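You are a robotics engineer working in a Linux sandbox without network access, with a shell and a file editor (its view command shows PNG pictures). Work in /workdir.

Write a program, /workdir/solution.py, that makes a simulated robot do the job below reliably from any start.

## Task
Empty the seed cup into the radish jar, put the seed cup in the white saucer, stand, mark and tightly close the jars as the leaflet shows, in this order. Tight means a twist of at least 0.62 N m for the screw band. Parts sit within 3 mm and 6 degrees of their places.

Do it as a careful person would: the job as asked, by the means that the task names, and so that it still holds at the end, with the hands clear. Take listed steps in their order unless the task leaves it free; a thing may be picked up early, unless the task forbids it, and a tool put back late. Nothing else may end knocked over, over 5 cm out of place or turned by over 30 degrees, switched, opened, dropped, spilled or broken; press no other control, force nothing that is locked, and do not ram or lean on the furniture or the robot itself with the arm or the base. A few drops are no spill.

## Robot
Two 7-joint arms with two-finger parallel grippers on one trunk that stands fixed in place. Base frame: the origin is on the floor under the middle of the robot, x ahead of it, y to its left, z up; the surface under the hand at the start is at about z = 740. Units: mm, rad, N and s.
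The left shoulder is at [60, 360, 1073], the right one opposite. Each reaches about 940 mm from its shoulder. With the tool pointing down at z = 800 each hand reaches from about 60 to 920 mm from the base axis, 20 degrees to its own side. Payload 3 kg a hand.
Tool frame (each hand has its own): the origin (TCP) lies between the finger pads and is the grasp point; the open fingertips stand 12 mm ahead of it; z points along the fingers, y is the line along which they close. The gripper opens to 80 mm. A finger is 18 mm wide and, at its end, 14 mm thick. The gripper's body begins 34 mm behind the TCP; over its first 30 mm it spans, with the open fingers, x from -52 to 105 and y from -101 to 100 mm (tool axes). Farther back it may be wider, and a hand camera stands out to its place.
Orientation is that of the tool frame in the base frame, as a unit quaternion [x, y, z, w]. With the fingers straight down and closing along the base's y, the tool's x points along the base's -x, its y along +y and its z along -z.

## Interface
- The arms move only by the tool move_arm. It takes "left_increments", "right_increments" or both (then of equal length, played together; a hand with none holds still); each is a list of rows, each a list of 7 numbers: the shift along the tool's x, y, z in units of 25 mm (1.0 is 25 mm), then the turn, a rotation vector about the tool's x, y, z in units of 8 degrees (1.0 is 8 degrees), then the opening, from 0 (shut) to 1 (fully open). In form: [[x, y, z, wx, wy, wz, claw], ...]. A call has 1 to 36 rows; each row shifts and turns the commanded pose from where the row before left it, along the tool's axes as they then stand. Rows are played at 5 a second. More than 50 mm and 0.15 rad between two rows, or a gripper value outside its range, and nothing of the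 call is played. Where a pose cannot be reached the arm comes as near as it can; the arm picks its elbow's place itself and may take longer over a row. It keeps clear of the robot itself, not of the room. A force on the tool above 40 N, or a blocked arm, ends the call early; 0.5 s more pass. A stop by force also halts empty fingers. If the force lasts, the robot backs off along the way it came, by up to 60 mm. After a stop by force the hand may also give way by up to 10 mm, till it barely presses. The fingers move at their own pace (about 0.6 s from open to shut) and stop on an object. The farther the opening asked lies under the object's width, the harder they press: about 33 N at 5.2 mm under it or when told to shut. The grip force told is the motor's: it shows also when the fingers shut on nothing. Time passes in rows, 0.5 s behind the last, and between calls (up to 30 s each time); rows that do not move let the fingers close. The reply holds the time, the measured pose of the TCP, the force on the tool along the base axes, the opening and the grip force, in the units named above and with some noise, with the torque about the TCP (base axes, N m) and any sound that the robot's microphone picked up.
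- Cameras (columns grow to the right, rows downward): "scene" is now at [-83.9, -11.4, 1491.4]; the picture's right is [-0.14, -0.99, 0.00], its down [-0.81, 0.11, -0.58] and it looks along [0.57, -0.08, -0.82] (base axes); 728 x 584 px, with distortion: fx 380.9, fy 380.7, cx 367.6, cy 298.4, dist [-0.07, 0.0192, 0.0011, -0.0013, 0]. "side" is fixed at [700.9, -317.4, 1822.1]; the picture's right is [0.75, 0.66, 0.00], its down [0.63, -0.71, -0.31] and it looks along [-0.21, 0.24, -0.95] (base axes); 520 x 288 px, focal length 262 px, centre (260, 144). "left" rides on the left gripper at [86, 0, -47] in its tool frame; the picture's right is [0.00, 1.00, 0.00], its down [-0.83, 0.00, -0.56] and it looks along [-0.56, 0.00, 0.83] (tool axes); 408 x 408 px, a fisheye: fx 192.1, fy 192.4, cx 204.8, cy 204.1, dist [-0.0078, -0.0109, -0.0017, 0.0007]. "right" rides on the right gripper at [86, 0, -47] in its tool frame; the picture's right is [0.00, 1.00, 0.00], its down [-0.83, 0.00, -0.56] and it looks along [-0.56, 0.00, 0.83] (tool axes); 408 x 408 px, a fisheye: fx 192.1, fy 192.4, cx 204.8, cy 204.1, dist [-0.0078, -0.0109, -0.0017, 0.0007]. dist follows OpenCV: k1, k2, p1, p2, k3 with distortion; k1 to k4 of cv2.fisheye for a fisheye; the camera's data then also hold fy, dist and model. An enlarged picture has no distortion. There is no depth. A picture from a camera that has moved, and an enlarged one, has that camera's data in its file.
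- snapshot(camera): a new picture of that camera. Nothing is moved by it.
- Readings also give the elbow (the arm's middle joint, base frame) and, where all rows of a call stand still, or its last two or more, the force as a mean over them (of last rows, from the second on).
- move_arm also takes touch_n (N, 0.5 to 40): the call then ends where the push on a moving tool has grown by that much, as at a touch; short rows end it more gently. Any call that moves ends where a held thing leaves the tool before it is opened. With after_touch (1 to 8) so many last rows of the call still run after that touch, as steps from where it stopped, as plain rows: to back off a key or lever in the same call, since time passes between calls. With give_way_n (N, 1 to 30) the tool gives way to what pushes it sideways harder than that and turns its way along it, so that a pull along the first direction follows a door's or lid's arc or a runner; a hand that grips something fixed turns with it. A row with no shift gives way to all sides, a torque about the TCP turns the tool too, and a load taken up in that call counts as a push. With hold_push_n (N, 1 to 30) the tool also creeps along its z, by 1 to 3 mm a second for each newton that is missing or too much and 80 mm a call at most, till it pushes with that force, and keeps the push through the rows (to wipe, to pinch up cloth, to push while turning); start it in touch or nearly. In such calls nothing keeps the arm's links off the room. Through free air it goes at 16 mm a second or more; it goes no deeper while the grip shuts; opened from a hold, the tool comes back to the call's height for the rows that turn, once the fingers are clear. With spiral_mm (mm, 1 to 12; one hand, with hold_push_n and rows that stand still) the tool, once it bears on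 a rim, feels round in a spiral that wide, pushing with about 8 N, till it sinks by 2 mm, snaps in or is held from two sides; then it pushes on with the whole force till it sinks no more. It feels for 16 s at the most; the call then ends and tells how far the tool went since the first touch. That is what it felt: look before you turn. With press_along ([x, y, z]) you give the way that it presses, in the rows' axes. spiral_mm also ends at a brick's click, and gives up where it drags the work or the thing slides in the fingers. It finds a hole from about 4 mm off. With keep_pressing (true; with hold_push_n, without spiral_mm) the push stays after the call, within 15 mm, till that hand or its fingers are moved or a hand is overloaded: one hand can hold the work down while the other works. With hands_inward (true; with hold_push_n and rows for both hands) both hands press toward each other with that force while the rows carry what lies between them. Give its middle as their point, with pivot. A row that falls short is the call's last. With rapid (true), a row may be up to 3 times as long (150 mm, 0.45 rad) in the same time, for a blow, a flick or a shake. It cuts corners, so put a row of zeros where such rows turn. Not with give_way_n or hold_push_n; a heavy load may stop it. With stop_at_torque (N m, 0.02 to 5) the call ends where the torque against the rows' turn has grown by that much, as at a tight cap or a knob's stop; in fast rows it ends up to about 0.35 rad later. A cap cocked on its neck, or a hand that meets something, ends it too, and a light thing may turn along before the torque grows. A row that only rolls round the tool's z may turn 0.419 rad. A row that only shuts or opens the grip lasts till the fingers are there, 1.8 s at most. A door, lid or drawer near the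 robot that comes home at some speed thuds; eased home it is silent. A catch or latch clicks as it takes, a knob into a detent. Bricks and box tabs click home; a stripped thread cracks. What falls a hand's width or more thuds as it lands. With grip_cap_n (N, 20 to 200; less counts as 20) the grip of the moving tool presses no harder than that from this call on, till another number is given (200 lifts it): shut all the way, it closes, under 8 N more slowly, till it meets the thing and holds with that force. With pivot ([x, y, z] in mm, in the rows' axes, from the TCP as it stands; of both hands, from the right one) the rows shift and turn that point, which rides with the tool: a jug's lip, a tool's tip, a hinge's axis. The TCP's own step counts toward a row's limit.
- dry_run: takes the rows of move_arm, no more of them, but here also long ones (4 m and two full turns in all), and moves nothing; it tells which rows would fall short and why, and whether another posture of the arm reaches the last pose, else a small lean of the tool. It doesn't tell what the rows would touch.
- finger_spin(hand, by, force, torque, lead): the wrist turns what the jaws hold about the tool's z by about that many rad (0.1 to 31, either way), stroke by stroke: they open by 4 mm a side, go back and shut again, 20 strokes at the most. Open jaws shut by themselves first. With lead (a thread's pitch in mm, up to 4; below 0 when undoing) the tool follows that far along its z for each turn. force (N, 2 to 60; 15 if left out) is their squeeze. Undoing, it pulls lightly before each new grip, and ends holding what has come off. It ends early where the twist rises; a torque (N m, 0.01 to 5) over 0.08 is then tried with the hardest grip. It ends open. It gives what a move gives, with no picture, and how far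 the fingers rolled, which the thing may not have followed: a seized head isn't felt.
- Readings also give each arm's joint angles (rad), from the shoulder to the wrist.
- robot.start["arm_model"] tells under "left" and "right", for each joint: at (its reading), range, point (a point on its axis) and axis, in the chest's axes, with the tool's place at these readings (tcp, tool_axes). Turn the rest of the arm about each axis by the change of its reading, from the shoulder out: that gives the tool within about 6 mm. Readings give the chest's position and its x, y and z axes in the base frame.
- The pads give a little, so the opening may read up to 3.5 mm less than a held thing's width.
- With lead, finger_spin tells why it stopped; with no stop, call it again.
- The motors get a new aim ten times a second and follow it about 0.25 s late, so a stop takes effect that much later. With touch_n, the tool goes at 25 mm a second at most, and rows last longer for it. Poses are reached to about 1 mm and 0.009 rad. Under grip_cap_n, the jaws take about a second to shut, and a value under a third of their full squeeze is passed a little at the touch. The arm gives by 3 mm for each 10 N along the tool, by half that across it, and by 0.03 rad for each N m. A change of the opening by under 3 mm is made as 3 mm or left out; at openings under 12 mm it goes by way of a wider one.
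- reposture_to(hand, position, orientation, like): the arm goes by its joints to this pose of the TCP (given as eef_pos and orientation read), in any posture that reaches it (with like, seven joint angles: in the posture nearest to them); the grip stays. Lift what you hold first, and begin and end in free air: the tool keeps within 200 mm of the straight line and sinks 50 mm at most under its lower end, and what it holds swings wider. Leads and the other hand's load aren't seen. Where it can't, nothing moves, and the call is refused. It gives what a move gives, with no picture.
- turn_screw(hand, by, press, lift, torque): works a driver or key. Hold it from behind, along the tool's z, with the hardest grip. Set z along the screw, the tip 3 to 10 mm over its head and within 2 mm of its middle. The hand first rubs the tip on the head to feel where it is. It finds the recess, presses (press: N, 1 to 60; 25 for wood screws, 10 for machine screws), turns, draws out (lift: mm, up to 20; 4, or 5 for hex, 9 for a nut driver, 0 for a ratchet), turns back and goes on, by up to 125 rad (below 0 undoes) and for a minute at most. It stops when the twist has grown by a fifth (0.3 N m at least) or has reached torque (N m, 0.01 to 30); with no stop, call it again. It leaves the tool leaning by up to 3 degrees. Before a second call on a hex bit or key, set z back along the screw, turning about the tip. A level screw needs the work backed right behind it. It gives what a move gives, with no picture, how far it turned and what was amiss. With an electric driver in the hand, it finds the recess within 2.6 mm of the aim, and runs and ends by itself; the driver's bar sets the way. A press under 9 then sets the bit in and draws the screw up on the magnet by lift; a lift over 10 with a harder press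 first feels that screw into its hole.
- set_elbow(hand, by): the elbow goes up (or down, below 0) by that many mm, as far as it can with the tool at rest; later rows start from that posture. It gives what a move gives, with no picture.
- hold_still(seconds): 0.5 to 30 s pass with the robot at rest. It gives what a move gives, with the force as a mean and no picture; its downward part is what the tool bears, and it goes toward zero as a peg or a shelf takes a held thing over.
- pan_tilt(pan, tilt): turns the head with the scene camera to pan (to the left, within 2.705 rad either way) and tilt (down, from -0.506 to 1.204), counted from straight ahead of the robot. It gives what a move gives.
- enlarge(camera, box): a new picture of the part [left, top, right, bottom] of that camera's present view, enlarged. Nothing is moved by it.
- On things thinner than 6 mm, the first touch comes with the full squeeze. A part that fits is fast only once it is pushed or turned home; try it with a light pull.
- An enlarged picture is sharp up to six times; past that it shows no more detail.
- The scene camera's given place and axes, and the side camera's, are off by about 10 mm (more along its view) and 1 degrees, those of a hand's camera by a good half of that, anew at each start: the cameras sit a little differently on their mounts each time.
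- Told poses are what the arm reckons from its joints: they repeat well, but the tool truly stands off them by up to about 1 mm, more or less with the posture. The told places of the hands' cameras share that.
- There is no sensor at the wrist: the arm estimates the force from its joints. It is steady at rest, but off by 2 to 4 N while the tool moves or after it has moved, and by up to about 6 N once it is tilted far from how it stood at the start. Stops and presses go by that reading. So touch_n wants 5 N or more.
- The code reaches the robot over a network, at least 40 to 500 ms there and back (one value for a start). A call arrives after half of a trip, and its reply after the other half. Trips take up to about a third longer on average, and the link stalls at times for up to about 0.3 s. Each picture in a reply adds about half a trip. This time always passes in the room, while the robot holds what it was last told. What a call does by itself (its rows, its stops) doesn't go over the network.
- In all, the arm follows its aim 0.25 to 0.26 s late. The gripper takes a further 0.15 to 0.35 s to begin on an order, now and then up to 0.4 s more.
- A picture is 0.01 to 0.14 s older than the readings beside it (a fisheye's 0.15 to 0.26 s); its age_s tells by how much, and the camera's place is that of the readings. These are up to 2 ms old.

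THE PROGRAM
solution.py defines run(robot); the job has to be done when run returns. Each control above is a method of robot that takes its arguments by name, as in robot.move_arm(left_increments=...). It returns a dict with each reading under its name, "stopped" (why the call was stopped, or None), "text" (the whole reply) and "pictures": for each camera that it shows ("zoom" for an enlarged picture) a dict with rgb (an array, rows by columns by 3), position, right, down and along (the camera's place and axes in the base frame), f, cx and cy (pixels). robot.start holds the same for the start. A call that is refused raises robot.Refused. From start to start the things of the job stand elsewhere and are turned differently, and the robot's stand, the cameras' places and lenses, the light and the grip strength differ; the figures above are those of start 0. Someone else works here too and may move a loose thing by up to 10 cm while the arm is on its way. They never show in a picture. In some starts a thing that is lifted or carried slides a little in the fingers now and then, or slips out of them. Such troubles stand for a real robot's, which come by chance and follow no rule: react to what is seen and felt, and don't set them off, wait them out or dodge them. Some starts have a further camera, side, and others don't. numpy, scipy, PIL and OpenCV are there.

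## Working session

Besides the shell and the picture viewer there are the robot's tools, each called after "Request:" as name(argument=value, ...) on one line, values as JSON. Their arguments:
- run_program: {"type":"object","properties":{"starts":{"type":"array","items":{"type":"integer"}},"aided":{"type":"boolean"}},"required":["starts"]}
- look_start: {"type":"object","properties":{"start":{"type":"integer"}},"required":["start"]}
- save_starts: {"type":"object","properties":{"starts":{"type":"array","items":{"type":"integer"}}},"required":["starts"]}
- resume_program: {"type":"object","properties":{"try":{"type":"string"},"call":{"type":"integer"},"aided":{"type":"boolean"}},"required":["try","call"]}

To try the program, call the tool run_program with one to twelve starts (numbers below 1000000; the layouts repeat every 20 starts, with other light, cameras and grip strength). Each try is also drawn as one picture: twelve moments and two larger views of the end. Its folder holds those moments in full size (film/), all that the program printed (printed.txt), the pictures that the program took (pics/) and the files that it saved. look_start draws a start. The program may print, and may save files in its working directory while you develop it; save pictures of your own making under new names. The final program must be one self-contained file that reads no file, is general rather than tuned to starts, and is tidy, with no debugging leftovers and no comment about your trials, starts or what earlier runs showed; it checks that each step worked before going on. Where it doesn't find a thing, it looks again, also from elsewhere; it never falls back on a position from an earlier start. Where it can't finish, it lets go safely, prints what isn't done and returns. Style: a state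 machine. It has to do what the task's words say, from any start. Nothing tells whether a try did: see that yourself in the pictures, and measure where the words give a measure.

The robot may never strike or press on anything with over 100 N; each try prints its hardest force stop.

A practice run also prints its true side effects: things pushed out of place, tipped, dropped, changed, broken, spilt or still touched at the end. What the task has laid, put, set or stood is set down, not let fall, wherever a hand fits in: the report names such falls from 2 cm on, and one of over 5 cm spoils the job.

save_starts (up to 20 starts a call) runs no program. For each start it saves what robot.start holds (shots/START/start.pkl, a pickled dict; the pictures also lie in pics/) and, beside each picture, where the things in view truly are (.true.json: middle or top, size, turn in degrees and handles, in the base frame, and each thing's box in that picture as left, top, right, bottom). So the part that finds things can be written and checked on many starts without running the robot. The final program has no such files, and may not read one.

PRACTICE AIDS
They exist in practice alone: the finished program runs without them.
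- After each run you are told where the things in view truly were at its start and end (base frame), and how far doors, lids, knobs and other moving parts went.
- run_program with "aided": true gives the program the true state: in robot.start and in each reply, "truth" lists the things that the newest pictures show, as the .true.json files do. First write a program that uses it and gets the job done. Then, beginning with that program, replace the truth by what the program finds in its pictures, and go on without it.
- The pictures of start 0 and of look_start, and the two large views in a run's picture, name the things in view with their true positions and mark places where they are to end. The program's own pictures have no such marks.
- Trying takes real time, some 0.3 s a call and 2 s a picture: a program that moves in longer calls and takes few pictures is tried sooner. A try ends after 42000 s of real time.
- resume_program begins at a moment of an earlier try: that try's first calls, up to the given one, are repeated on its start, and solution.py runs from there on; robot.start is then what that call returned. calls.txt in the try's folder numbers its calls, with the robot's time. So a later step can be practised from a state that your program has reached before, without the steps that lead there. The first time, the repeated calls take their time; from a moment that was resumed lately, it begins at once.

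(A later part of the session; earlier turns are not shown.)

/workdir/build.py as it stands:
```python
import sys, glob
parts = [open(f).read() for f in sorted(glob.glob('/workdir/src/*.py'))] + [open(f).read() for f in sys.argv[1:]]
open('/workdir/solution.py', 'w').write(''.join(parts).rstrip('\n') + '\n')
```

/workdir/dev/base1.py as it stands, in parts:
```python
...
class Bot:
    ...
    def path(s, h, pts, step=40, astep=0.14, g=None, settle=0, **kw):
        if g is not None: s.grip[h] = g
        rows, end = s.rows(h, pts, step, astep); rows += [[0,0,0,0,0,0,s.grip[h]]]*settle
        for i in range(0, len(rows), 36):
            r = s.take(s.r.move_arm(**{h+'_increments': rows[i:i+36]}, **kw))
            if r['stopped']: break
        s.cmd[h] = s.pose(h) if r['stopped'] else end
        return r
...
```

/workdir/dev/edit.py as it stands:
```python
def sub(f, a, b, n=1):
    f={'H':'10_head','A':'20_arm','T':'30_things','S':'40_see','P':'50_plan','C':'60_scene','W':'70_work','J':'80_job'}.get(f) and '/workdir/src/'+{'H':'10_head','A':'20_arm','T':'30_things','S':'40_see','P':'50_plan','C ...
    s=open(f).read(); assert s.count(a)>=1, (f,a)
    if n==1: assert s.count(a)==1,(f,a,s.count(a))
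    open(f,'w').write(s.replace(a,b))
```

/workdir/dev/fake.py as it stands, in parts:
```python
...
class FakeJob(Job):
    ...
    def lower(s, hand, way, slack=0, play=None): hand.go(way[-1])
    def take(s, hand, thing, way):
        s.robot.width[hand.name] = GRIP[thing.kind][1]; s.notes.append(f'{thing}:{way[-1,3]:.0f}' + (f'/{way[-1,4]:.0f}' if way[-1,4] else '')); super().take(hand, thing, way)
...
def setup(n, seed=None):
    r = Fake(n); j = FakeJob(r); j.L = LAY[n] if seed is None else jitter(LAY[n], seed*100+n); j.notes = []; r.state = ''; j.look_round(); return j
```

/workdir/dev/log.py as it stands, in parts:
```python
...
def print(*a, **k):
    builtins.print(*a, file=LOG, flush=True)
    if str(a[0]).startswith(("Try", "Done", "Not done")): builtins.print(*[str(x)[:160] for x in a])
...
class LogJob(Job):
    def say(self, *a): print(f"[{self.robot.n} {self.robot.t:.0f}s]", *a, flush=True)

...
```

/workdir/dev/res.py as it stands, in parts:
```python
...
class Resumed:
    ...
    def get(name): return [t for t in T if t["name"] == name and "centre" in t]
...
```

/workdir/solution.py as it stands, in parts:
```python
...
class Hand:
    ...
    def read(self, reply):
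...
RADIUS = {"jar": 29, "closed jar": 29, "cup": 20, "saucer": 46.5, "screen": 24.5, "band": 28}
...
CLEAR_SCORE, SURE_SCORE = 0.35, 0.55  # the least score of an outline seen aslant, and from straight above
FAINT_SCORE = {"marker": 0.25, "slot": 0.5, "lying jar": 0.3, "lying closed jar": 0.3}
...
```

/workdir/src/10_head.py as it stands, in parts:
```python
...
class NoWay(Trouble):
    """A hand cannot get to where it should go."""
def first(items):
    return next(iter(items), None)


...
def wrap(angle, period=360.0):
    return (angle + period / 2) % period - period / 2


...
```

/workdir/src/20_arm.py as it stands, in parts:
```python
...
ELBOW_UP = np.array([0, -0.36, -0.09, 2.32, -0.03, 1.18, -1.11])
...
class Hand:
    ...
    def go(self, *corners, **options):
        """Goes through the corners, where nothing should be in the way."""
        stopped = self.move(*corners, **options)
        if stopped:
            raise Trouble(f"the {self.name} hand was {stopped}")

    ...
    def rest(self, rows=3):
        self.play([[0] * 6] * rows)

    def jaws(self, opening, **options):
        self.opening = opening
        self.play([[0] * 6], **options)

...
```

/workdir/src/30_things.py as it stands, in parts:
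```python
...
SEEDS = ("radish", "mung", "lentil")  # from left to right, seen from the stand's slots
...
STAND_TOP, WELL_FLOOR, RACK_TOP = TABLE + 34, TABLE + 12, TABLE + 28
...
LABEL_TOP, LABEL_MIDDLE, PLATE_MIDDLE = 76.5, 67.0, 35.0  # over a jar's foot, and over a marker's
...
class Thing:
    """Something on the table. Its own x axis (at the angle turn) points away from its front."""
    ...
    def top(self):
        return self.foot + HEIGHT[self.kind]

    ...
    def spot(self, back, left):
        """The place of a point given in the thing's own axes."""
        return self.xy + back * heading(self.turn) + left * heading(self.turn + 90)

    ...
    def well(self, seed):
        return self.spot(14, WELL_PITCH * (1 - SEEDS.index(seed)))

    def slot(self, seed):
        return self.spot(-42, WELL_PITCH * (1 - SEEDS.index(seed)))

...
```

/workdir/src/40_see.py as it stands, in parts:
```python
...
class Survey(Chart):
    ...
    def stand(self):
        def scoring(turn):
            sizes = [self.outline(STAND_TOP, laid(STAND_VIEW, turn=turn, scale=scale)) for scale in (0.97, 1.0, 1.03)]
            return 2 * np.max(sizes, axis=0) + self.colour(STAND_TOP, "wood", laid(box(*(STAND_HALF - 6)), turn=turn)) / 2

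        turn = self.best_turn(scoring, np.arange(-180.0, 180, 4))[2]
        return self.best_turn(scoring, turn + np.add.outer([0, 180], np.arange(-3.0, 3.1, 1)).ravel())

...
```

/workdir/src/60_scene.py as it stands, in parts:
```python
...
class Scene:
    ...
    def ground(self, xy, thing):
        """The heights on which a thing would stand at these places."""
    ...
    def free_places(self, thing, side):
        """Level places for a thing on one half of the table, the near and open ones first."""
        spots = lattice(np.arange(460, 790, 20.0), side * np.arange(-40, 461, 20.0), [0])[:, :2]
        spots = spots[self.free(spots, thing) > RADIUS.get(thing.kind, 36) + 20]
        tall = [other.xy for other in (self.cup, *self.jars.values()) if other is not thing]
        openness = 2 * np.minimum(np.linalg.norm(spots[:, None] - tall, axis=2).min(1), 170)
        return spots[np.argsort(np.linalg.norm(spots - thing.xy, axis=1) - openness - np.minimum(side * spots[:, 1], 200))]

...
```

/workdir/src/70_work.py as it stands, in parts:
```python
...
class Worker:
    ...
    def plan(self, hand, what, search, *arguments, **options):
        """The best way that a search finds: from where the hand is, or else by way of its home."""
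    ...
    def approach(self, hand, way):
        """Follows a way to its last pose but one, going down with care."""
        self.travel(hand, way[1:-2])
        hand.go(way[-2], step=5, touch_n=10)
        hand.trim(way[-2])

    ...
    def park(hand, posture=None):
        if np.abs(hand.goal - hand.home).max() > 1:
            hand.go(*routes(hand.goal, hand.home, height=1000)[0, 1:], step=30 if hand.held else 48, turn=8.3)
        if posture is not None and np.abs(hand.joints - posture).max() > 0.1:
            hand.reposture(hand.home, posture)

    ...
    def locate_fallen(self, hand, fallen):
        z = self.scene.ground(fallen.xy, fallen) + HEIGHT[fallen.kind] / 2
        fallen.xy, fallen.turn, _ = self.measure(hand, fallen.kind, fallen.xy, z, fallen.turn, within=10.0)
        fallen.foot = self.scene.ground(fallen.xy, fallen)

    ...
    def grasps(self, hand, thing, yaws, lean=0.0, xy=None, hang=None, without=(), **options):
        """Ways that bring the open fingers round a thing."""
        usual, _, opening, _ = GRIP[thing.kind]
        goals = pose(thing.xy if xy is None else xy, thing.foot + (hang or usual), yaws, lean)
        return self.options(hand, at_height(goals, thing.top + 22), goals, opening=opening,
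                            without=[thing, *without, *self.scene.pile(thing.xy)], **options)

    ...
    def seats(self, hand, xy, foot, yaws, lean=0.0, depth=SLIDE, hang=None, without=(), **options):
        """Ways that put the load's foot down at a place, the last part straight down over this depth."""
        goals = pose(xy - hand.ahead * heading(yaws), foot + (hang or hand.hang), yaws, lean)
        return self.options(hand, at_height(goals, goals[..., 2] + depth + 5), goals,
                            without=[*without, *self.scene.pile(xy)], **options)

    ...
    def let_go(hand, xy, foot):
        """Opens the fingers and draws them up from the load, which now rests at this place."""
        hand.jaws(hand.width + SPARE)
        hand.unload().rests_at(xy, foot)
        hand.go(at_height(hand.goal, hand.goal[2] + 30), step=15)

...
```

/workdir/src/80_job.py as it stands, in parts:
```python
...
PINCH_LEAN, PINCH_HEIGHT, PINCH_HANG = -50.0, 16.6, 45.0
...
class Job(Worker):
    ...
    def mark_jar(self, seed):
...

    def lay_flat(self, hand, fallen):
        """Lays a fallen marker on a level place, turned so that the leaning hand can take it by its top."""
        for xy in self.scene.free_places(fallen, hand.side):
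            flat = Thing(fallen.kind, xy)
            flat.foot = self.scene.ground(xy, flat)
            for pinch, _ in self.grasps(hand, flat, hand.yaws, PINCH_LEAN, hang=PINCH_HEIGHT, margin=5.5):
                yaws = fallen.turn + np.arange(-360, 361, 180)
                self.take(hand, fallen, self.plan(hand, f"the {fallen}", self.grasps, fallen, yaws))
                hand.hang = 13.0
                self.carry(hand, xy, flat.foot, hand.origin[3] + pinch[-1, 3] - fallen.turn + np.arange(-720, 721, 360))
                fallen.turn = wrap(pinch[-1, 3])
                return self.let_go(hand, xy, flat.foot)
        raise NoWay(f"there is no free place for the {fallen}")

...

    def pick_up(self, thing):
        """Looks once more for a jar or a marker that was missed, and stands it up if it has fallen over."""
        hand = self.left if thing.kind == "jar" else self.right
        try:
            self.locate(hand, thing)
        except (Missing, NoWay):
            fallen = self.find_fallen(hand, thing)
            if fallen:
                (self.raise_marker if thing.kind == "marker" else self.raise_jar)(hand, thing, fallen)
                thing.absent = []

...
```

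```bash
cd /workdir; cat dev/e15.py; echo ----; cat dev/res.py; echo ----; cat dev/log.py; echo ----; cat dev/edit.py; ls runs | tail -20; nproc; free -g
```

```text
def run(robot):
    import pickle
    d = pickle.load(open(f"/workdir/runs/044_start{START}/lying.pkl", "rb"))
    robot = Spy(Resumed(robot, START % 20)); job = LogJob(robot); sc = job.scene
    for h in job.hands: h.goal = h.home.copy()
    pool = [*sc.fixtures, sc.stand, sc.saucer, sc.cup, *sc.parts]
    for kind, seed, xy, turn, foot, placed in d["scene"]["things"]:
        t = next(t for t in pool if t.kind == kind.replace("closed ", "") and t.seed == seed and t not in sc.known and t not in (sc.screens["mung"], sc.bands["mung"]))
        t.kind, t.xy, t.turn, t.foot, t.placed, t.measured = kind, xy, turn, foot, placed, True; sc.known.append(t)
    sc.pairs = d["scene"]["pairs"]
    bands, sc.bands = sc.bands, {k: b for k, b in sc.bands.items() if k != "mung"}
    sc.screens["mung"].placed = bands["mung"].placed = True
    job.calibrate(job.right); job.calibrate(job.left)
    any_way = Closeup.any_way
    def spy(self, *a): r = any_way(self, *a); job.say("  any_way", self.middle, round(r[0], 2), r[1], r[2]); return r
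    Closeup.any_way = spy
    for t in d["truth"]:
        if t["name"].endswith(("jar", "marker")) and t["tilt"] > 30:
            seed, kind = t["name"].split(); thing = (sc.jars if kind == "jar" else sc.markers)[seed]; job.say(t["name"], t["centre"])
            for k in range(3):
                try:
                    job.free_hands(); job.look_round(); job.pick_up(thing); job.park_both(); break
                except (Trouble, robot.Refused) as e: print("Trying", thing, e)
            builtins.print([(u["name"], u["centre"], u["tilt"]) for u in robot.snapshot(camera="scene")["truth"] if u["name"] == t["name"]])
----


# ================= dev only: resumed experiments
import pickle, builtins
np.set_printoptions(precision=2, suppress=True, linewidth=200)
class Resumed:
    def __init__(self, robot, layout):
        self._r, self.Refused = robot, robot.Refused
        base = pickle.load(open(f'/workdir/shots/{layout}/start.pkl', 'rb'))
        now = dict(robot.hold_still(seconds=0.5))
        pics = {h: robot.snapshot(camera=h)["pictures"][h] for h in ("left", "right")}
        self.start = {**base, **now, "pictures": pics, "arm_model": base["arm_model"]}
    def __getattr__(self, name): return getattr(self._r, name)
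def truth(robot, hand, kind):
    r = robot.snapshot(camera=hand.name)
    c = [t for t in r.get("truth", []) if t["name"].endswith(kind)]
    if not c: return None
    t = min(c, key=lambda t: np.linalg.norm(np.array((t.get("centre") or t["top"])[:2]) - hand.at[:2]))
    return {k: v for k, v in t.items() if k not in ("size", "name", "box")}

def restore(robot, layout, calibrate=("right",), cls=None):
    """a Job whose belief is taken from the truth (aided resume)"""
    robot = Spy(Resumed(robot._r, layout)) if hasattr(robot, "_r") else Resumed(robot, layout); job = (cls or Job)(robot); sc = job.scene
    for h in job.hands:
        h.goal[3] = bearing(h.at[:2] - h.arm.points[1, :2]) - 60 * h.side; h.sync()
        j7 = h.joints[6]; best = None
        for k in (-360, 0, 360):
            g = h.goal + [0, 0, 0, k, 0]; e = np.abs(h.arm.follow(ELBOW_UP, subdivide(np.array([[h.home, g]]), 25, 8))[0][0, -1] - h.joints).max()
            if best is None or e < best[0]: best = (e, g)
        h.goal = best[1]
    job.park_both(); views = sc.head_views(); sc.survey(views, sc.fixtures + [sc.stand], True)
    T = robot.snapshot(camera="scene")["truth"]
    def get(name): return [t for t in T if t["name"] == name and "centre" in t]
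    def put(thing, t, placed):
        thing.rests_at(t["centre"][:2], t["foot_top_z"][0]); thing.placed = placed
        if thing not in sc.known: sc.known.append(thing)
    t = get("wooden jar stand")[0]; put(sc.stand, t, True); sc.stand.turn = wrap(t["yaw"] + 90); sc.stand.foot = TABLE
    t = get("seed cup")[0]; put(sc.cup, t, True); sc.saucer.rests_at(t["centre"][:2], sc.cup.foot - 4); sc.saucer.placed = True; sc.known.append(sc.saucer)
    for seed in SEEDS:
        t = get(seed + " jar")[0]; put(sc.jars[seed], t, np.linalg.norm(t["centre"][:2] - sc.stand.well(seed)) < 8)
        t = get(seed + " marker")[0]; put(sc.markers[seed], t, np.linalg.norm(t["centre"][:2] - sc.stand.slot(seed)) < 8); sc.markers[seed].turn = sc.stand.turn if sc.markers[seed].placed else sc.boards[1].turn
    for name, group in (("sprouting screen", sc.screens), ("screw band", sc.bands)):
        left = get(name); todo = []
        for seed in SEEDS:
            t = [t for t in left if np.linalg.norm(t["centre"][:2] - sc.jars[seed].xy) < 6]
            if t: put(group[seed], t[0], True); left.remove(t[0])
            else: todo.append(seed)
        for seed, t in zip(todo, left): put(group[seed], t, False)
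    for seed in SEEDS:
        if sc.bands[seed].placed: sc.close(seed)
    for name in calibrate: job.calibrate(getattr(job, name))
    return job
----


# ================= dev only
import builtins, pickle
LOG = open("log.txt", "w")
def print(*a, **k):
    builtins.print(*a, file=LOG, flush=True)
    if str(a[0]).startswith(("Try", "Done", "Not done")): builtins.print(*[str(x)[:160] for x in a])
np.set_printoptions(precision=1, suppress=True, linewidth=200)
NAMES = {"jar": "jar", "cup": "seed cup", "saucer": "saucer", "screen": "screen", "band": "screw band", "marker": "marker", "stand": "stand", "well": None, "slot": None, "label": "jar", "closed jar": "screw band", "lying jar": "jar", "lying closed jar": "jar", "lying marker": "marker"}
PEEK = True


class Spy:
    def __init__(self, robot):
        self._r, self.truth, self.t, self.n = robot, robot.start.get("truth") or [], 0, 0
        self.start, self.Refused, self.pic = robot.start, robot.Refused, None

    def __getattr__(self, name):
        def call(**kw):
            reply = getattr(self._r, name)(**kw)
            self.n += 1
            self.t = reply.get("t", self.t)
            if reply.get("pictures"):
                self.truth, self.pic = reply.get("truth") or [], reply["pictures"].get("zoom")
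            for l in reply["text"].split("\n"):
                if "sound" in l.lower() or "heard" in l.lower(): print(f"   [{self.n}] {l[:150]}")
            if reply.get("stopped") and "as was asked" not in str(reply["stopped"]): print(f"   [{self.n}] stopped: {reply['stopped'][:200]}")
            return reply
        return call

    def true(self, kind, xy):
        c = [t for t in self.truth if NAMES[kind] and t["name"].endswith(NAMES[kind])]
        if not c: return None
        t = min(c, key=lambda t: np.linalg.norm(np.array((t.get("centre") or t["top"])[:2]) - xy))
        return np.array(t.get("centre") or t["top"], float), t.get("tilt"), t.get("yaw"), t.get("foot_top_z")


class LogJob(Job):
    def say(self, *a): print(f"[{self.robot.n} {self.robot.t:.0f}s]", *a, flush=True)

    def keep(self, tag, hand, **more):
        with open("views.pkl", "ab") as f:
            pickle.dump(dict(tag=tag, n=self.robot.n, pic=self.robot.pic, at=hand.at, axes=hand.axes, mount=hand.mount, goal=hand.goal, hang=hand.hang, origin=hand.origin, truth=self.robot.truth, **more), f)

    def peek(self, hand, what):
        if not PEEK or "truth" not in self.robot.start or hand.held.kind == "stand": return
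        hand.look_at(hand.at[:2], hand.at[2] - (15 if hand.held.kind == "marker" else 0), 42)
        t = self.robot.true(hand.held.kind, hand.at[:2])
        self.keep(what, hand, kind=hand.held.kind, true=t)
        if t:
            d = t[0] - hand.at; own = heading(np.array([hand.goal[3], hand.goal[3] + 90])) @ d[:2]
            self.say("  ", what, hand.held, "yaw", round(hand.goal[3]), "own", own, "dz", round(d[2], 1), "tilt", t[1], "gap", hand.gap, "grip", hand.reply[hand.name + "_finger_force"])

    def sight(self, hand, kind, xy, z, turn=None, within=8.0):
        out = super().sight(hand, kind, xy, z, turn, within)
        t = self.robot.true(kind, out[1])
        cam = hand.at + hand.axes @ hand.lens_at
        self.say("  sight", kind, f"h {cam[2] - z:.0f} aside {np.linalg.norm(cam[:2] - xy):.0f} score {out[0]:.2f}", out[1], "moved", out[1] - xy, "dz", round(out[3] - z, 1), "err", None if t is None else out[1] - t[0][:2], "tilt", t and t[1])
        self.keep("sight", hand, kind=kind, xy=xy, z=z, turn=turn, within=within, true=t)
        return out

    def calibrate(self, hand):
        super().calibrate(hand); self.say("  mount", hand.mount.round(2).tolist())

    def take(self, hand, thing, way):
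        super().take(hand, thing, way); self.peek(hand, "took")

    def lower(self, hand, way, slack=SLIDE, play=None):
        self.peek(hand, "over"); move = hand.move
        def spy(*a, **k):
            r = move(*a, **k)
            if k.get("touch_n"): self.say("   landed", hand.at - way[-1, :3], "" if r else "no stop")
            return r
        hand.move = spy
        try: super().lower(hand, way, slack, play)
        finally: del hand.move

    def seed_left(self, hand):
        r = super().seed_left(hand); self.say("  seed left", r); self.keep("seed", hand); return r

    def stroke(self, hand, band):
        f = band.foot; r = Job.stroke(hand, band); self.say("  stroke", round(f, 1), round(band.foot, 1), r); return r

    def twist(self):
        top, hold, roll, seq, gaps = self.right, self.left, self.right.roll, [], []
        def spy(*a, **k):
            r = roll(*a, **k); seq.append((top.moment[2], -top.reply["left_moment"][2])); gaps.append(top.gap); return r
        top.roll = spy
        try: r = super().twist()
        finally: del top.roll
        self.say("  twist", round(r, 2), "grip", top.reply["right_finger_force"], top.reply["left_finger_force"], " ".join(f"{10 * a:.0f}/{10 * b:.0f}" for a, b in seq), "gap", min(gaps), hold.gap, "F", top.force)
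        self.peek(top, "twisted")
        return r

    def overlook(self, hand):
        self.say("  overlook", hand.name); return super().overlook(hand)


def run(robot):
    job = LogJob(Spy(robot))
    def logged(name, f):
        def g(): job.say(name); f()
        return g
    job.states = [s._replace(action=logged(s.name, s.action)) for s in job.states]
    job.run()
    job.say("end")
----
def sub(f, a, b, n=1):
    f={'H':'10_head','A':'20_arm','T':'30_things','S':'40_see','P':'50_plan','C':'60_scene','W':'70_work','J':'80_job'}.get(f) and '/workdir/src/'+{'H':'10_head','A':'20_arm','T':'30_things','S':'40_see','P':'50_plan','C':'60_scene','W':'70_work','J':'80_job'}[f]+'.py' or f
    s=open(f).read(); assert s.count(a)>=1, (f,a)
    if n==1: assert s.count(a)==1,(f,a,s.count(a))
    open(f,'w').write(s.replace(a,b))
036_start73
036_start74
036_start75
036_start76
036_start77
036_start78
036_start79
036_start80
036_start81
037_start80
038_start80
039_start74
040_start80
041_start80
042_start80
043_start80
044_start82
044_start91
044_start97
045_start97
2
               total        used        free      shared  buff/cache   available
Mem:               3           0           3           0           0           3
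Swap:              0           0           0
```

```bash
cd /workdir && tail -60 runs/045_start97/log.txt; cat runs/045_start97/printed.txt | tail -30
```

```text
[12 582s]   mount [-8.94, 1.93, -4.21, -0.59, -0.04, -0.04]
[24 599s]   mount [1.21, -2.29, -3.42, -0.12, 0.04, 0.02]
[24 599s] radish jar [705.0, 175.0, 772.0]
[34 612s]   overlook left
[41 625s]   overlook right
[51 638s]   sight jar h 194 aside 1 score 0.23 [713.93 191.94] moved [ 3.93 -3.06] dz -11.5 err [ 8.93 16.94] tilt 99
[57 647s]   any_way [499.74  48.59] 0.22 [531.74  28.59] 120.0
[60 651s]   any_way [690.7  167.88] 0.47 [697.7  158.88] -116.0
[63 654s]   sight lying jar h 194 aside 0 score 0.33 [698.73 161.33] moved [1.03 2.44] dz 6.8 err [ -6.27 -13.67] tilt 99
[75 675s]    took radish lying jar yaw 65 own [15.13  0.1 ] dz -2.5 tilt 99 gap 57.2 grip 32.6
[81 688s]    over radish jar yaw 75 own [-1.44 -0.8 ] dz -15.1 tilt 9 gap 57.2 grip 33.0
[82 693s]    landed [0.1 0.2 4.5] 
[87 701s] mung jar [587.0, -121.0, 768.0]
[91 704s]   overlook left
[98 717s]   overlook right
[108 731s]   sight closed jar h 194 aside 1 score 0.13 [ 619.26 -215.38] moved [ 4.43 -0.34] dz -1.6 err [-11.74 -69.38] tilt 90
[114 738s]   any_way [ 600.88 -219.13] 0.28 [ 556.88 -217.13] -176.0
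[117 741s]   any_way [ 604.44 -135.01] 0.38 [ 598.44 -126.01] -28.0
[120 744s]   sight lying closed jar h 194 aside 2 score 0.36 [ 600.4  -127.46] moved [ 1.96 -1.45] dz 3.5 err [13.4  -6.46] tilt 90
[131 764s]    took mung lying closed jar yaw 151 own [15.18 -0.16] dz -5.9 tilt 90 gap 57.6 grip 32.6
[135 776s]    over mung closed jar yaw 150 own [-6.05  0.08] dz 37.0 tilt 0 gap 57.6 grip 32.7
[136 781s]    landed [ 0.2 -0.1  0.1] 
[141 789s] mung marker [642.0, -238.0, 748.0]
[145 791s]   overlook left
[152 804s]   overlook right
[162 817s]   sight marker h 195 aside 1 score 0.17 [ 632.82 -208.47] moved [-2.18 16.53] dz 8.6 err [-9.18 29.53] tilt 90
[168 824s]   any_way [ 630.88 -232.97] 0.78 [ 637.88 -227.97] 120.0
[171 827s]   any_way [ 634.32 -124.82] 0.33 [ 648.32 -134.82] -72.0
[174 830s]   sight lying marker h 209 aside 2 score 0.79 [ 637.37 -227.42] moved [-0.51  0.55] dz 3.0 err [-4.63 10.58] tilt 90
[187 855s]    took mung lying marker yaw 119 own [-10.42   0.25] dz -10.5 tilt 90 gap 43.2 grip 17.2
Trying mung marker the right hand has no free way to the mung lying marker's place
Trying mung marker the right hand has no free way to the mung lying marker's place
Trying mung marker the right hand has no free way to the mung lying marker's place
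[192 860s] lentil jar [709.0, 414.0, 774.0]
Trying lentil jar the right hand has no free way to the mung lying marker's place
Trying lentil jar the right hand has no free way to the mung lying marker's place
Trying lentil jar the right hand has no free way to the mung lying marker's place
[('radish jar', [701.0, 142.0, 792.0], 0)]
[('mung jar', [605.0, -123.0, 792.0], 0)]
Trying mung marker the right hand has no free way to the mung lying marker's place
Trying mung marker the right hand has no free way to the mung lying marker's place
Trying mung marker the right hand has no free way to the mung lying marker's place
[('mung marker', [642.0, -237.0, 763.0], 90)]
Trying lentil jar the right hand has no free way to the mung lying marker's place
Trying lentil jar the right hand has no free way to the mung lying marker's place
Trying lentil jar the right hand has no free way to the mung lying marker's place
[('lentil jar', [709.0, 414.0, 775.0], 90)]
```

```bash
cd /workdir/dev && python3 - <<'E'
from edit import sub
sub('C','''        """The round things that stand at a place, one on the other."""
        return [thing for thing in self.known if thing.kind in RADIUS and np.linalg.norm(thing.xy - xy) < 12]''','''        """The small things that stand at a place, one on the other."""
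        return [thing for thing in self.known if thing.kind in (*RADIUS, "marker") and np.linalg.norm(thing.xy - xy) < 12]''')
sub('J','hand.hang = 13.0','hand.hang = 15.0')
sub('J','''PINCH_HEIGHT,
                                          without=[marker], margin=3.0))''','''PINCH_HEIGHT, margin=3.0))''')
sub('W','"lying jar": 0.3, "lying closed jar": 0.3','"lying jar": 0.25, "lying closed jar": 0.25')
sub('W','if score > FAINT_SCORE.get(fallen.kind, SURE_SCORE):','if score > CLEAR_SCORE:')
sub('J','TRIES = 6','TRIES = 8')
E
cd /workdir && (cat dev/e15.py; echo "START = 97") > /tmp/e.py; sed -i 's/for t in d\["truth"\]:/for t in sorted(d["truth"], key=lambda t: "marker" not in t["name"]):/' /tmp/e.py dev/e15.py; python3 build.py dev/log.py dev/res.py /tmp/e.py; python3 -c "import ast;ast.parse(open('solution.py').read())"
```

```text
(no output)
```

Request:
resume_program(try="044_start97", call=372, aided=true)

```text
start 97: the program ran to its end; ended at 1002 s after 302 calls; force stops 0; side effects: none; picture: runs/046_start97/film.png
truly, at the start (base frame, mm): seed cup middle [505.0, 43.0, 757.0], turned -5.0 degrees; radish jar middle [558.0, 152.0, 792.0], turned 162.0 degrees; cup saucer top [621.0, 414.0, 750.0], turned -177.0 degrees; wooden jar stand middle [712.0, 36.0, 757.0], turned -94.0 degrees; radish marker middle [760.0, -376.0, 770.0], turned -85.0 degrees; sprouting screen middle [537.0, -216.0, 752.0], turned 35.0 degrees; mung jar middle [715.0, 433.0, 798.0], turned -90.0 degrees; mung marker middle [745.0, -217.0, 770.0], turned -85.0 degrees; sprouting screen middle [526.0, -311.0, 752.0], turned 50.0 degrees; lentil jar middle [732.0, 296.0, 798.0], turned 128.0 degrees; lentil marker middle [752.0, -297.0,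 770.0], turned -85.0 degrees; sprouting screen middle [562.0, -403.0, 752.0], turned -85.0 degrees; screw band middle [640.0, -219.0, 756.0], turned 95.0 degrees; screw band middle [648.0, -307.0, 756.0], turned 95.0 degrees; screw band middle [656.0, -394.0, 756.0], turned 95.0 degrees; jar board middle [645.0, 345.0, 745.0], turned -90.0 degrees
truly, at the end (base frame, mm): seed cup middle [505.0, 43.0, 757.0], turned -5.0 degrees; radish jar middle [702.0, 145.0, 792.0], turned 112.0 degrees; cup saucer top [620.0, 415.0, 750.0], turned -177.0 degrees; wooden jar stand middle [655.0, 0.0, 757.0], turned -60.0 degrees; radish marker middle [760.0, -376.0, 770.0], turned -85.0 degrees; sprouting screen middle [537.0, -216.0, 752.0], turned 35.0 degrees; mung jar middle [605.0, -123.0, 792.0], turned -172.0 degrees; mung marker middle [642.0, -238.0, 748.0], turned 30.0 degrees; sprouting screen middle [606.0, -122.0, 845.0], turned -80.0 degrees; lentil jar middle [720.0, 394.0, 798.0], turned -101.0 degrees; lentil marker middle [752.0, -297.0, 770.0], turned -85.0 degrees; sprouting screen middle [562.0, -403.0, 752.0], turned -85.0 degrees; screw band middle [605.0, -123.0, 844.0], turned -169.0 degrees; screw band middle [648.0, -307.0, 756.0], turned 95.0 degrees; screw band middle [656.0, -394.0, 756.0], turned 95.0 degrees; white saucer middle [620.0, 415.0, 753.0], turned -177.0 degrees
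Trying mung marker the right hand has no free way to the mung lying marker
Trying mung marker the right hand has no free way to the mung lying marker
Trying mung marker the right hand has no free way to the mung lying marker
[('mung marker', [642.0, -238.0, 748.0], 90)]
[('radish jar', [702.0, 145.0, 792.0], 0)]
[('mung jar', [605.0, -123.0, 792.0], 0)]
[('lentil jar', [720.0, 394.0, 798.0], 0)]
```

```bash
cd /workdir && sed -i 's/key=lambda t: "marker" not in t\["name"\]/key=lambda t: "marker" in t["name"]/' dev/e15.py;  (cat dev/e15.py; echo "START = 97") > /tmp/e.py; python3 build.py dev/log.py dev/res.py /tmp/e.py; head -30 runs/046_start97/log.txt | cut -c1-200
```

```text
[12 582s]   mount [-9.38, 1.82, -4.17, -0.57, -0.11, -0.08]
[24 599s]   mount [1.26, -1.98, -3.34, -0.19, 0.04, 0.04]
[24 599s] mung marker [642.0, -238.0, 748.0]
[34 612s]   overlook left
[41 626s]   overlook right
[51 639s]   sight marker h 194 aside 0 score 0.16 [ 633.46 -208.74] moved [-1.54 16.26] dz 8.7 err [-8.54 29.26] tilt 90
[57 647s]   any_way [ 630.88 -232.97] 0.77 [ 637.88 -227.97] 120.0
[60 650s]   any_way [ 640.39 -140.8 ] 0.41 [ 654.39 -154.8 ] -32.0
[63 654s]   sight lying marker h 207 aside 1 score 0.79 [ 637.72 -227.43] moved [-0.16  0.54] dz 2.9 err [-4.28 10.57] tilt 90
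Trying mung marker the right hand has no free way to the mung lying marker
[68 659s]   overlook left
[75 672s]   overlook right
[85 685s]   sight marker h 193 aside 0 score 0.19 [ 639.62 -254.04] moved [  1.9  -26.62] dz -13.8 err [ -2.38 -16.04] tilt 90
[91 691s]   any_way [ 630.88 -232.97] 0.77 [ 637.88 -227.97] 120.0
[94 695s]   any_way [ 642.35 -134.78] 0.4 [ 656.35 -151.78] -32.0
[97 698s]   sight lying marker h 207 aside 1 score 0.78 [ 637.6  -227.46] moved [-0.28  0.51] dz 3.1 err [-4.4  10.54] tilt 90
Trying mung marker the right hand has no free way to the mung lying marker
[102 703s]   overlook left
[109 716s]   overlook right
[119 729s]   sight marker h 193 aside 1 score 0.19 [ 652.24 -206.97] moved [14.64 20.48] dz 7.6 err [10.24 31.03] tilt 90
[125 737s]   any_way [ 630.88 -232.97] 0.77 [ 637.88 -227.97] 120.0
[128 740s]   any_way [ 642.37 -138.79] 0.39 [ 656.37 -151.79] -32.0
[131 743s]   sight lying marker h 206 aside 2 score 0.79 [ 637.52 -227.44] moved [-0.36  0.53] dz 3.0 err [-4.48 10.56] tilt 90
Trying mung marker the right hand has no free way to the mung lying marker
[133 746s] radish jar [705.0, 175.0, 772.0]
[137 748s]   overlook left
[144 762s]   overlook right
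[154 774s]   sight jar h 194 aside 0 score 0.24 [716.18 192.65] moved [ 6.18 -2.35] dz 0.8 err [11.18 17.65] tilt 99
[160 782s]   any_way [499.76  44.58] 0.22 [530.76  28.58] 120.0
[163 786s]   any_way [690.7  167.88] 0.46 [697.7  157.88] -116.0
```

Request:
resume_program(try="044_start97", call=372, aided=true)

```text
start 97: the program ran to its end; ended at 1100 s after 357 calls; force stops 0; side effects: mung marker is still touched; picture: runs/047_start97/film.png
truly, at the start (base frame, mm): seed cup middle [505.0, 43.0, 757.0], turned -5.0 degrees; radish jar middle [558.0, 152.0, 792.0], turned 162.0 degrees; cup saucer top [621.0, 414.0, 750.0], turned -177.0 degrees; wooden jar stand middle [712.0, 36.0, 757.0], turned -94.0 degrees; radish marker middle [760.0, -376.0, 770.0], turned -85.0 degrees; sprouting screen middle [537.0, -216.0, 752.0], turned 35.0 degrees; mung jar middle [715.0, 433.0, 798.0], turned -90.0 degrees; mung marker middle [745.0, -217.0, 770.0], turned -85.0 degrees; sprouting screen middle [526.0, -311.0, 752.0], turned 50.0 degrees; lentil jar middle [732.0, 296.0, 798.0], turned 128.0 degrees; lentil marker middle [752.0, -297.0, 770.0], turned -85.0 degrees; sprouting screen middle [562.0, -403.0, 752.0], turned -85.0 degrees; screw band middle [640.0, -219.0, 756.0], turned 95.0 degrees; screw band middle [648.0, -307.0, 756.0], turned 95.0 degrees; screw band middle [656.0, -394.0, 756.0], turned 95.0 degrees; jar board middle [645.0, 345.0, 745.0], turned -90.0 degrees
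truly, at the end (base frame, mm): seed cup middle [505.0, 43.0, 757.0], turned -5.0 degrees; radish jar middle [701.0, 140.0, 792.0], turned 112.0 degrees; cup saucer top [620.0, 415.0, 750.0], turned -177.0 degrees; wooden jar stand middle [655.0, 0.0, 757.0], turned -60.0 degrees; sprouting screen middle [537.0, -216.0, 752.0], turned 35.0 degrees; mung jar middle [606.0, -122.0, 792.0], turned -172.0 degrees; mung marker middle [646.0, -236.0, 762.0], turned 30.0 degrees; sprouting screen middle [606.0, -122.0, 845.0], turned -80.0 degrees; lentil jar middle [720.0, 394.0, 798.0], turned -102.0 degrees; lentil marker middle [752.0, -297.0, 770.0], turned -85.0 degrees; sprouting screen middle [562.0, -403.0, 752.0], turned -85.0 degrees; screw band middle [606.0, -122.0, 844.0], turned -169.0 degrees; screw band middle [648.0, -307.0, 756.0], turned 95.0 degrees; screw band middle [656.0, -394.0, 756.0], turned 95.0 degrees; band board middle [653.0, -306.0, 754.0], turned -85.0 degrees; white saucer middle [620.0, 415.0, 753.0], turned -177.0 degrees
[('radish jar', [701.0, 140.0, 792.0], 0)]
[('mung jar', [606.0, -122.0, 792.0], 0)]
[('lentil jar', [720.0, 394.0, 798.0], 0)]
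Trying mung marker the right hand has no free way to the mung lying marker's place
Trying mung marker the right hand has no free way to the mung lying marker's place
Trying mung marker the right hand has no free way to the mung lying marker's place
[('mung marker', [646.0, -236.0, 762.0], 90)]
```

```bash
cd /workdir && tail -14 runs/047_start97/log.txt | cut -c1-200; cat dev/fake.py | head -90
```

```text
[281 988s]   any_way [ 634.32 -124.82] 0.32 [ 625.32 -147.82] 12.0
[284 991s]   sight lying marker h 208 aside 1 score 0.80 [ 638.24 -226.56] moved [-0.63  0.4 ] dz 3.6 err [-4.76 10.44] tilt 90
[297 1015s]    took mung lying marker yaw 120 own [-11.75  -0.2 ] dz -10.3 tilt 90 gap 43.2 grip 17.8
Trying mung marker the right hand has no free way to the mung lying marker's place
[305 1027s]    over mung lying marker yaw 120 own [-11.68   0.11] dz -10.5 tilt 90 gap 43.2 grip 16.9
[306 1033s]    landed [ 0.7 -0.3 -2.5] 
[311 1039s]   overlook left
[318 1054s]   overlook right
[328 1064s]   sight marker h 195 aside 1 score 0.22 [ 651.97 -207.22] moved [13.73 19.34] dz 7.7 err [ 6.97 29.78] tilt 90
[334 1071s]   any_way [ 634.87 -232.95] 0.77 [ 639.87 -225.95] 120.0
[337 1074s]   any_way [ 634.33 -126.82] 0.35 [ 623.33 -146.82] 12.0
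[340 1077s]   sight lying marker h 208 aside 1 score 0.79 [ 640.2  -226.51] moved [ 0.33 -0.56] dz 3.5 err [-4.8  10.49] tilt 90
[353 1099s]    took mung lying marker yaw 120 own [-11.05   0.23] dz -10.5 tilt 90 gap 43.2 grip 19.3
Trying mung marker the right hand has no free way to the mung lying marker's place
"""Kinematic stand-in: checks planning only. usage: fake.py layouts [jitter seed]"""
import sys, pickle, time, io, contextlib; sys.path.insert(0,'/workdir')
import solution as S
from solution import *
LAY = pickle.load(open('/workdir/dev/lay.pkl','rb'))
class Fake:
    class Refused(Exception): pass
    def __init__(s, n):
        s.start = pickle.load(open(f'/workdir/shots/{n}/start.pkl','rb')); s.t = 0; s.calls = 0; s.spare = 9; s.tw = 0
        s.arm = {h: Arm(s.start, h) for h in ('left','right')}; s.q = {h: np.array(s.start[h+'_joint angles']) for h in s.arm}
        s.cmd = {h: (np.array(s.start[h+'_eef_pos']), Rotation.from_quat(s.start[h+'_orientation']).as_matrix()) for h in s.arm}; s.gap = dict(left=80., right=80.); s.width = {}
    def reply(s):
        r = dict(stopped=None, text=''); s.calls += 1
        for h in s.arm:
            p, R = s.cmd[h]; r.update({h+'_eef_pos': p, h+'_orientation': Rotation.from_matrix(R).as_quat(), h+'_joint angles': s.q[h], h+'_contact_force': [0,0,0], h+'_moment': [0,0,s.tw*(1 if h=='right' else -1)], h+'_finger_gap': s.gap[h]})
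        return r
    def move_arm(s, left_increments=None, right_increments=None, **kw):
        for h, rows in (('left', left_increments), ('right', right_increments)):
            if not rows: continue
            assert len(rows) <= 36; p, R = s.cmd[h]; P = []
            for r in rows:
                r = np.array(r); a = np.linalg.norm(r[3:6])*np.radians(8)
                assert np.linalg.norm(r[:3])*25 <= 50 and (a <= 0.15 or (a <= 0.419 and not r[[0,1,2,3,4]].any())), r
                p = p + R @ r[:3]*25; R = R @ Rotation.from_rotvec(r[3:6]*8, degrees=True).as_matrix()
                P.append([*p, bearing(R[:,1])-90, np.degrees(np.arctan2(-R[2,0], -R[2,2]))])
                if s.gap['left'] == 56.5: s.tw += r[5]*0.15
            tr, _, miss = s.arm[h].follow(s.q[h], np.array([P])); s.q[h] = tr[0,-1]; s.cmd[h] = (p, R); s.t += len(rows)*0.2+0.7
            sp = np.minimum(tr-s.arm[h].limits[:,0], s.arm[h].limits[:,1]-tr)
            if sp.min() < 0.08 or miss.max() > 12: print('   LIMIT', s.state, h, np.round(P[-1]), sp.min((0,1)).round(2), miss.max().round())
            s.gap[h] = rows[-1][6]*80 if rows[-1][6] else (56.5 if P[-1][4] > 88 else s.width[h])

        return s.reply()
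    def reposture_to(s, hand, position, orientation, like):
        s.cmd[hand] = (np.array(position), Rotation.from_quat(orientation).as_matrix()); R = s.cmd[hand][1]
        s.q[hand] = s.arm[hand].follow(np.array(like), np.array([[[*position, bearing(R[:,1])-90, 0]]*5]))[0][0,-1]; s.t += 2; return s.reply()
    def hold_still(s, seconds): s.t += seconds; return s.reply()
def jitter(L, seed):
    import copy; L = copy.deepcopy(L); rng = np.random.default_rng(seed)
    items = [(L,'cup',20), (L,'saucer',47)] + [(L['jars'],k,29) for k in SEEDS] + [(L['screens'],k,25) for k in range(3)] + [(L['bands'],k,28) for k in range(3)]
    for d, k, r in [items[i] for i in rng.permutation(len(items))[:6]]:
        for _ in range(50):
            xy = np.array(d[k]) + rng.uniform(30,100)*heading(rng.uniform(0,360)); st = Thing('stand', *L['stand']); ok = room(lifted(xy[None], 741), st.blocks() + Thing('leaflet', *L['leaflet']).blocks()[:1] + Thing('band board', *L['band board']).blocks()[-1:]).min() > r+12
            ok &= all(np.linalg.norm(xy-e[j]) > r+q+12 for e, j, q in items if (e is not d or j != k)) and xy[0] > L['band board'][0][0]-165
            for b in ('jar board', 'band board'):
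                o = (abs(Thing(b, *L[b]).own(xy)) - BOARD_HALF).max(); ok &= abs(o) > r-2
            if ok: d[k] = xy; break
    return L
class FakeJob(Job):
    def look_round(s):
        s.park_both(); sc, L = s.scene, s.L
        if sc.known: return
        for t in sc.fixtures + [sc.stand]: t.xy, t.turn = np.array(L[t.kind][0], float), L[t.kind][1]; sc.known.append(t)
        for t, xy in [(sc.saucer, L['saucer']), (sc.cup, L['cup'])] + [x for k, n in enumerate(SEEDS) for x in ((sc.jars[n], L['jars'][n]), (sc.markers[n], L['markers'][n]), (sc.screens[n], L['screens'][k]), (sc.bands[n], L['bands'][k]))]:
            t.xy = np.array(xy, float); t.foot = sc.ground(t.xy, t); t.turn = L['band board'][1] if t.kind == 'marker' else 0.; sc.known.append(t)
    def calibrate(s, hand): pass
    def sight(s, hand, kind, xy, z, turn=None, within=8.): return 1, xy, turn, z
    def seed_left(s, hand): return 0
    def locate_stand(s, hand): s.hover(hand, s.scene.stand.xy, STAND_TOP+100); s.scene.stand.measured = True
    def lower(s, hand, way, slack=0, play=None): hand.go(way[-1])
    def take(s, hand, thing, way):
        s.robot.width[hand.name] = GRIP[thing.kind][1]; s.notes.append(f'{thing}:{way[-1,3]:.0f}' + (f'/{way[-1,4]:.0f}' if way[-1,4] else '')); super().take(hand, thing, way)
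def trial(n, seed=None):
    r = Fake(n); j = FakeJob(r); j.L = LAY[n] if seed is None else jitter(LAY[n], seed*100+n); j.notes = []; t0 = time.time()
    def wrapped(name, f):
        def g(): r.state = name; f()
        return g
    j.states = [s._replace(action=wrapped(s.name, s.action)) for s in j.states]
    out = io.StringIO()
    with contextlib.redirect_stdout(out): j.run()
    lines = [l[:200] for l in dict.fromkeys(out.getvalue().split('\n')) if l.startswith(('Try', 'Done', '   LIMIT'))]; lines = lines[:2] + lines[2:][-1:]
    st = j.scene.stand; print(n, f'{r.t:.0f}s {r.calls} calls cpu {time.time()-t0:.0f}', 'stand', j.L['stand'], '->', st.xy.round(), round(st.turn), j.notes[:-15], *lines, flush=True)
if __name__ == '__main__':
    for n in eval(sys.argv[1]): trial(n, int(sys.argv[2]) if len(sys.argv) > 2 else None)
def diag(arm, joints, ways, costs, shape, blocks, margin=5):
    poses = subdivide(ways, 25, 8); track, links, miss = arm.follow(joints, poses)
    sp = np.minimum(track - arm.limits[:, 0], arm.limits[:, 1] - track).min(1); f = lambda v: ' '.join(f'{x:4.0f}' for x in v)
    forearm = links[:, :, :1] + np.linspace(0, 0.6, 4)[:, None] * np.diff(links, axis=2); forearm = forearm[..., None, :] + 60 * np.vstack([np.eye(3), -np.eye(3)])
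    for k, v in dict(yaw=ways[:,-1,3], stretch=arm.stretch(ways).max(1), clear=hand_room(poses[:,5:], shape, blocks).min(1), spare=100*sp.min(1), which=sp.argmin(1)+1, miss=miss.max(1), jump=100*np.abs(np.diff(track, axis=1)).max((1, 2)), arm=room(forearm, blocks).min((1,2,3))).items(): print(f'{k:8}', f(v))
    print(); return iter([])
def setup(n, seed=None):
    r = Fake(n); j = FakeJob(r); j.L = LAY[n] if seed is None else jitter(LAY[n], seed*100+n); j.notes = []; r.state = ''; j.look_round(); return j
```

```bash
cd /workdir/dev && python3 - <<'E'
from edit import sub
s=open('/workdir/src/80_job.py').read()
a=s.index('    def lay_flat('); b=s.index('    def pick_up(')
new='''    def layings(self, hand, marker, fallen):
        """Ways to a lying marker and on to a level place, turned so that the leaning hand can take it by its top."""
        for pick in self.grasps(hand, fallen, fallen.turn + np.arange(-360, 361, 180)):
            for xy in self.scene.free_places(fallen, hand.side)[::2]:
                flat = Thing(fallen.kind, xy)
                flat.foot = self.scene.ground(xy, flat)
                for pinch, _ in self.grasps(hand, flat, hand.yaws, PINCH_LEAN, hang=PINCH_HEIGHT, margin=10.0):
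                    flat.turn = wrap(pinch[-1, 3])
                    yaws = pick[0][-1, 3] + flat.turn - fallen.turn + np.arange(-720, 721, 360)
                    for way, _ in self.seats(hand, xy, flat.foot, yaws, hang=15.0, after=pick, without=[marker], opening=56):
                        yield pick[0], way, flat

    def raise_marker(self, hand, marker, fallen):
        """Lays a fallen marker ready, pinches it near its top, swings it upright and puts it in its slot."""
        self.park(hand, ELBOW_UP)
        pick, way, flat = first(self.layings(hand, marker, fallen)) or (None, None, None)
        if pick is None:
            raise NoWay(f"there is no way to take the {marker} up")
        self.take(hand, fallen, pick)
        self.approach(hand, way)
        self.lower(hand, way)
        self.let_go(hand, flat.xy, flat.foot)
        self.locate_fallen(hand, flat)
        marker.xy, marker.foot = flat.xy, flat.foot
        self.take(hand, flat, self.plan(hand, f"the {flat}", self.grasps, flat, flat.turn + np.arange(-360, 361, 360),
                                        PINCH_LEAN, flat.spot(PINCH_HANG - PLATE_MIDDLE, 0), PINCH_HEIGHT, margin=3.0))
        hand.held, hand.hang, hand.ahead, hand.origin[4] = marker, PINCH_HANG, hand.hang - 2, PINCH_LEAN + 90
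        self.mark_jar(marker.seed)

'''
open('/workdir/src/80_job.py','w').write(s[:a]+new+s[b:])
E
cd /workdir; cat > /tmp/t1.py <<'E'
import sys; sys.path.insert(0,'/workdir/dev'); sys.path.insert(0,'/workdir')
from fake import *
j=setup(17); sc=j.scene; h=j.right
sc.stand.xy=np.array([655.,0]); sc.stand.turn=30
m=sc.markers['mung']; f=Thing('lying marker',(638,-227),120,'mung'); f.foot=746; m.xy=f.xy
sc.known.remove(sc.bands['radish']) if abs(sc.bands['radish'].xy[1]+219)<5 else print([b.xy for b in sc.bands.values()])
sc.jars['mung'].xy=np.array([606.,-122]); sc.jars['mung'].foot=740
t0=time.time(); r=first(j.layings(h,m,f)); print(time.time()-t0); print(r[0][-1], r[1][-1], r[2].xy, r[2].turn)
E
python3 build.py; python3 /tmp/t1.py
```

```text
0.07218360900878906Traceback (most recent call last):
  File "/tmp/t1.py", line 8, in <module>
    t0=time.time(); r=first(j.layings(h,m,f)); print(time.time()-t0); print(r[0][-1], r[1][-1], r[2].xy, r[2].turn)
                                                                            ~^^^
TypeError: 'NoneType' object is not subscriptable
```

```bash
cd /workdir; cat >> /tmp/t1.py <<'E'
E
sed -i '$d' /tmp/t1.py; cat >> /tmp/t1.py <<'E'
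print([(str(t),t.xy.round().tolist()) for t in sc.known if np.linalg.norm(t.xy-f.xy)<150])
print(len(list(j.grasps(h,f,f.turn+np.arange(-360,361,180)))), len(sc.free_places(f,-1)))
for xy in sc.free_places(f,-1)[::2][:12]:
    flat=Thing(f.kind,xy); flat.foot=sc.ground(xy,flat)
    print(xy, flat.foot, [[round(p[-1,3]) for p,_ in j.grasps(h,flat,h.yaws,PINCH_LEAN,hang=PINCH_HEIGHT,margin=mg)] for mg in (10,5.5,3)])
E
python3 /tmp/t1.py
```

```text
[('band board', [652.0, -306.0]), ('screen', [537.0, -216.0]), ('mung jar', [606.0, -122.0]), ('mung marker', [638.0, -227.0]), ('screen', [526.0, -311.0]), ('band', [648.0, -307.0]), ('lentil marker', [752.0, -297.0])]
1 4
[540. -60.] 740.0 [[], [195], [150, 195]]
[540. -40.] 740.0 [[], [195], [195]]
```

```bash
cd /workdir/dev && python3 - <<'E'
from edit import sub
sub('J','hang=PINCH_HEIGHT, margin=10.0):','hang=PINCH_HEIGHT):')
sub('J','for xy in self.scene.free_places(fallen, hand.side)[::2]:\n                flat','for xy in self.scene.free_places(fallen, hand.side):\n                flat')
E
cd /workdir; python3 build.py; cat >> /tmp/t1.py <<'E'
t0=time.time(); r=first(j.layings(h,m,f)); print(time.time()-t0); print(r and (r[0][-1], r[1][-1], r[2].xy, r[2].turn))
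for t in [*sc.screens.values(), *sc.bands.values()]:
    if t in sc.known: sc.known.remove(t)
for s in SEEDS: sc.jars[s].xy=sc.stand.well(s); sc.jars[s].foot=WELL_FLOOR; sc.jars[s].kind='closed jar'
for turn in range(0,360,45):
    f.turn=turn; t0=time.time(); r=first(j.layings(h,m,f)); print(round(time.time()-t0,1), r and (r[0][-1], r[1][-1], r[2].xy, r[2].turn))
E
python3 /tmp/t1.py
```

```text
[('band board', [652.0, -306.0]), ('screen', [537.0, -216.0]), ('mung jar', [606.0, -122.0]), ('mung marker', [638.0, -227.0]), ('screen', [526.0, -311.0]), ('band', [648.0, -307.0]), ('lentil marker', [752.0, -297.0])]
1 4
[540. -60.] 740.0 [[], [195], [150, 195]]
[540. -40.] 740.0 [[], [195], [195]]
0.14818930625915527
None
0.2 (array([ 638., -227.,  770.,    0.,    0.]), array([ 580., -240.,  761.,  165.,    0.]), array([ 580., -240.]), np.float64(165.0))
0.2 (array([ 638., -227.,  770.,   45.,    0.]), array([ 580., -240.,  761.,  165.,    0.]), array([ 580., -240.]), np.float64(165.0))
0.2 (array([ 638., -227.,  770.,   90.,    0.]), array([ 580., -240.,  761.,  165.,    0.]), array([ 580., -240.]), np.float64(165.0))
0.2 (array([ 638., -227.,  770.,  135.,    0.]), array([ 580., -240.,  761.,  165.,    0.]), array([ 580., -240.]), np.float64(165.0))
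0.2 (array([ 638., -227.,  770.,    0.,    0.]), array([ 580., -240.,  761.,  -15.,    0.]), array([ 580., -240.]), np.float64(165.0))
0.2 (array([ 638., -227.,  770.,   45.,    0.]), array([ 580., -240.,  761.,  -15.,    0.]), array([ 580., -240.]), np.float64(165.0))
0.2 (array([ 638., -227.,  770.,   90.,    0.]), array([ 580., -240.,  761.,  -15.,    0.]), array([ 580., -240.]), np.float64(165.0))
0.3 (array([ 638., -227.,  770.,  135.,    0.]), array([ 580., -240.,  761.,  -15.,    0.]), array([ 580., -240.]), np.float64(165.0))
```

```bash
cd /workdir; cat > dev/e16.py <<'E'


DROPPED = set()
_take = LogJob.take
def take(self, hand, thing, way):
    _take(self, hand, thing, way)
    if thing.kind in DROP and (thing.kind, id(thing)) not in DROPPED:
        DROPPED.add((thing.kind, id(thing))); rng = np.random.default_rng(int(self.robot.t * 7))
        hand.go(hand.goal + [0, 0, rng.uniform(15, 50), 0, 0], step=25); hand.go(hand.goal + [*rng.uniform(-12, 12, 2), 0, 0, 0])
        hand.jaws(hand.width + 10); hand.rest(3); hand.jaws(0); self.say("  TEST DROP", thing)
        if "truth" in self.robot.start: self.say([(u["name"], u["centre"], u["tilt"]) for u in self.robot.snapshot(camera="scene")["truth"] if u["name"] == str(thing)])
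LogJob.take = take
E
(cat dev/e16.py; echo 'DROP = ("marker",)') > /tmp/e.py; python3 build.py dev/log.py /tmp/e.py
```

```text
(no output)
```

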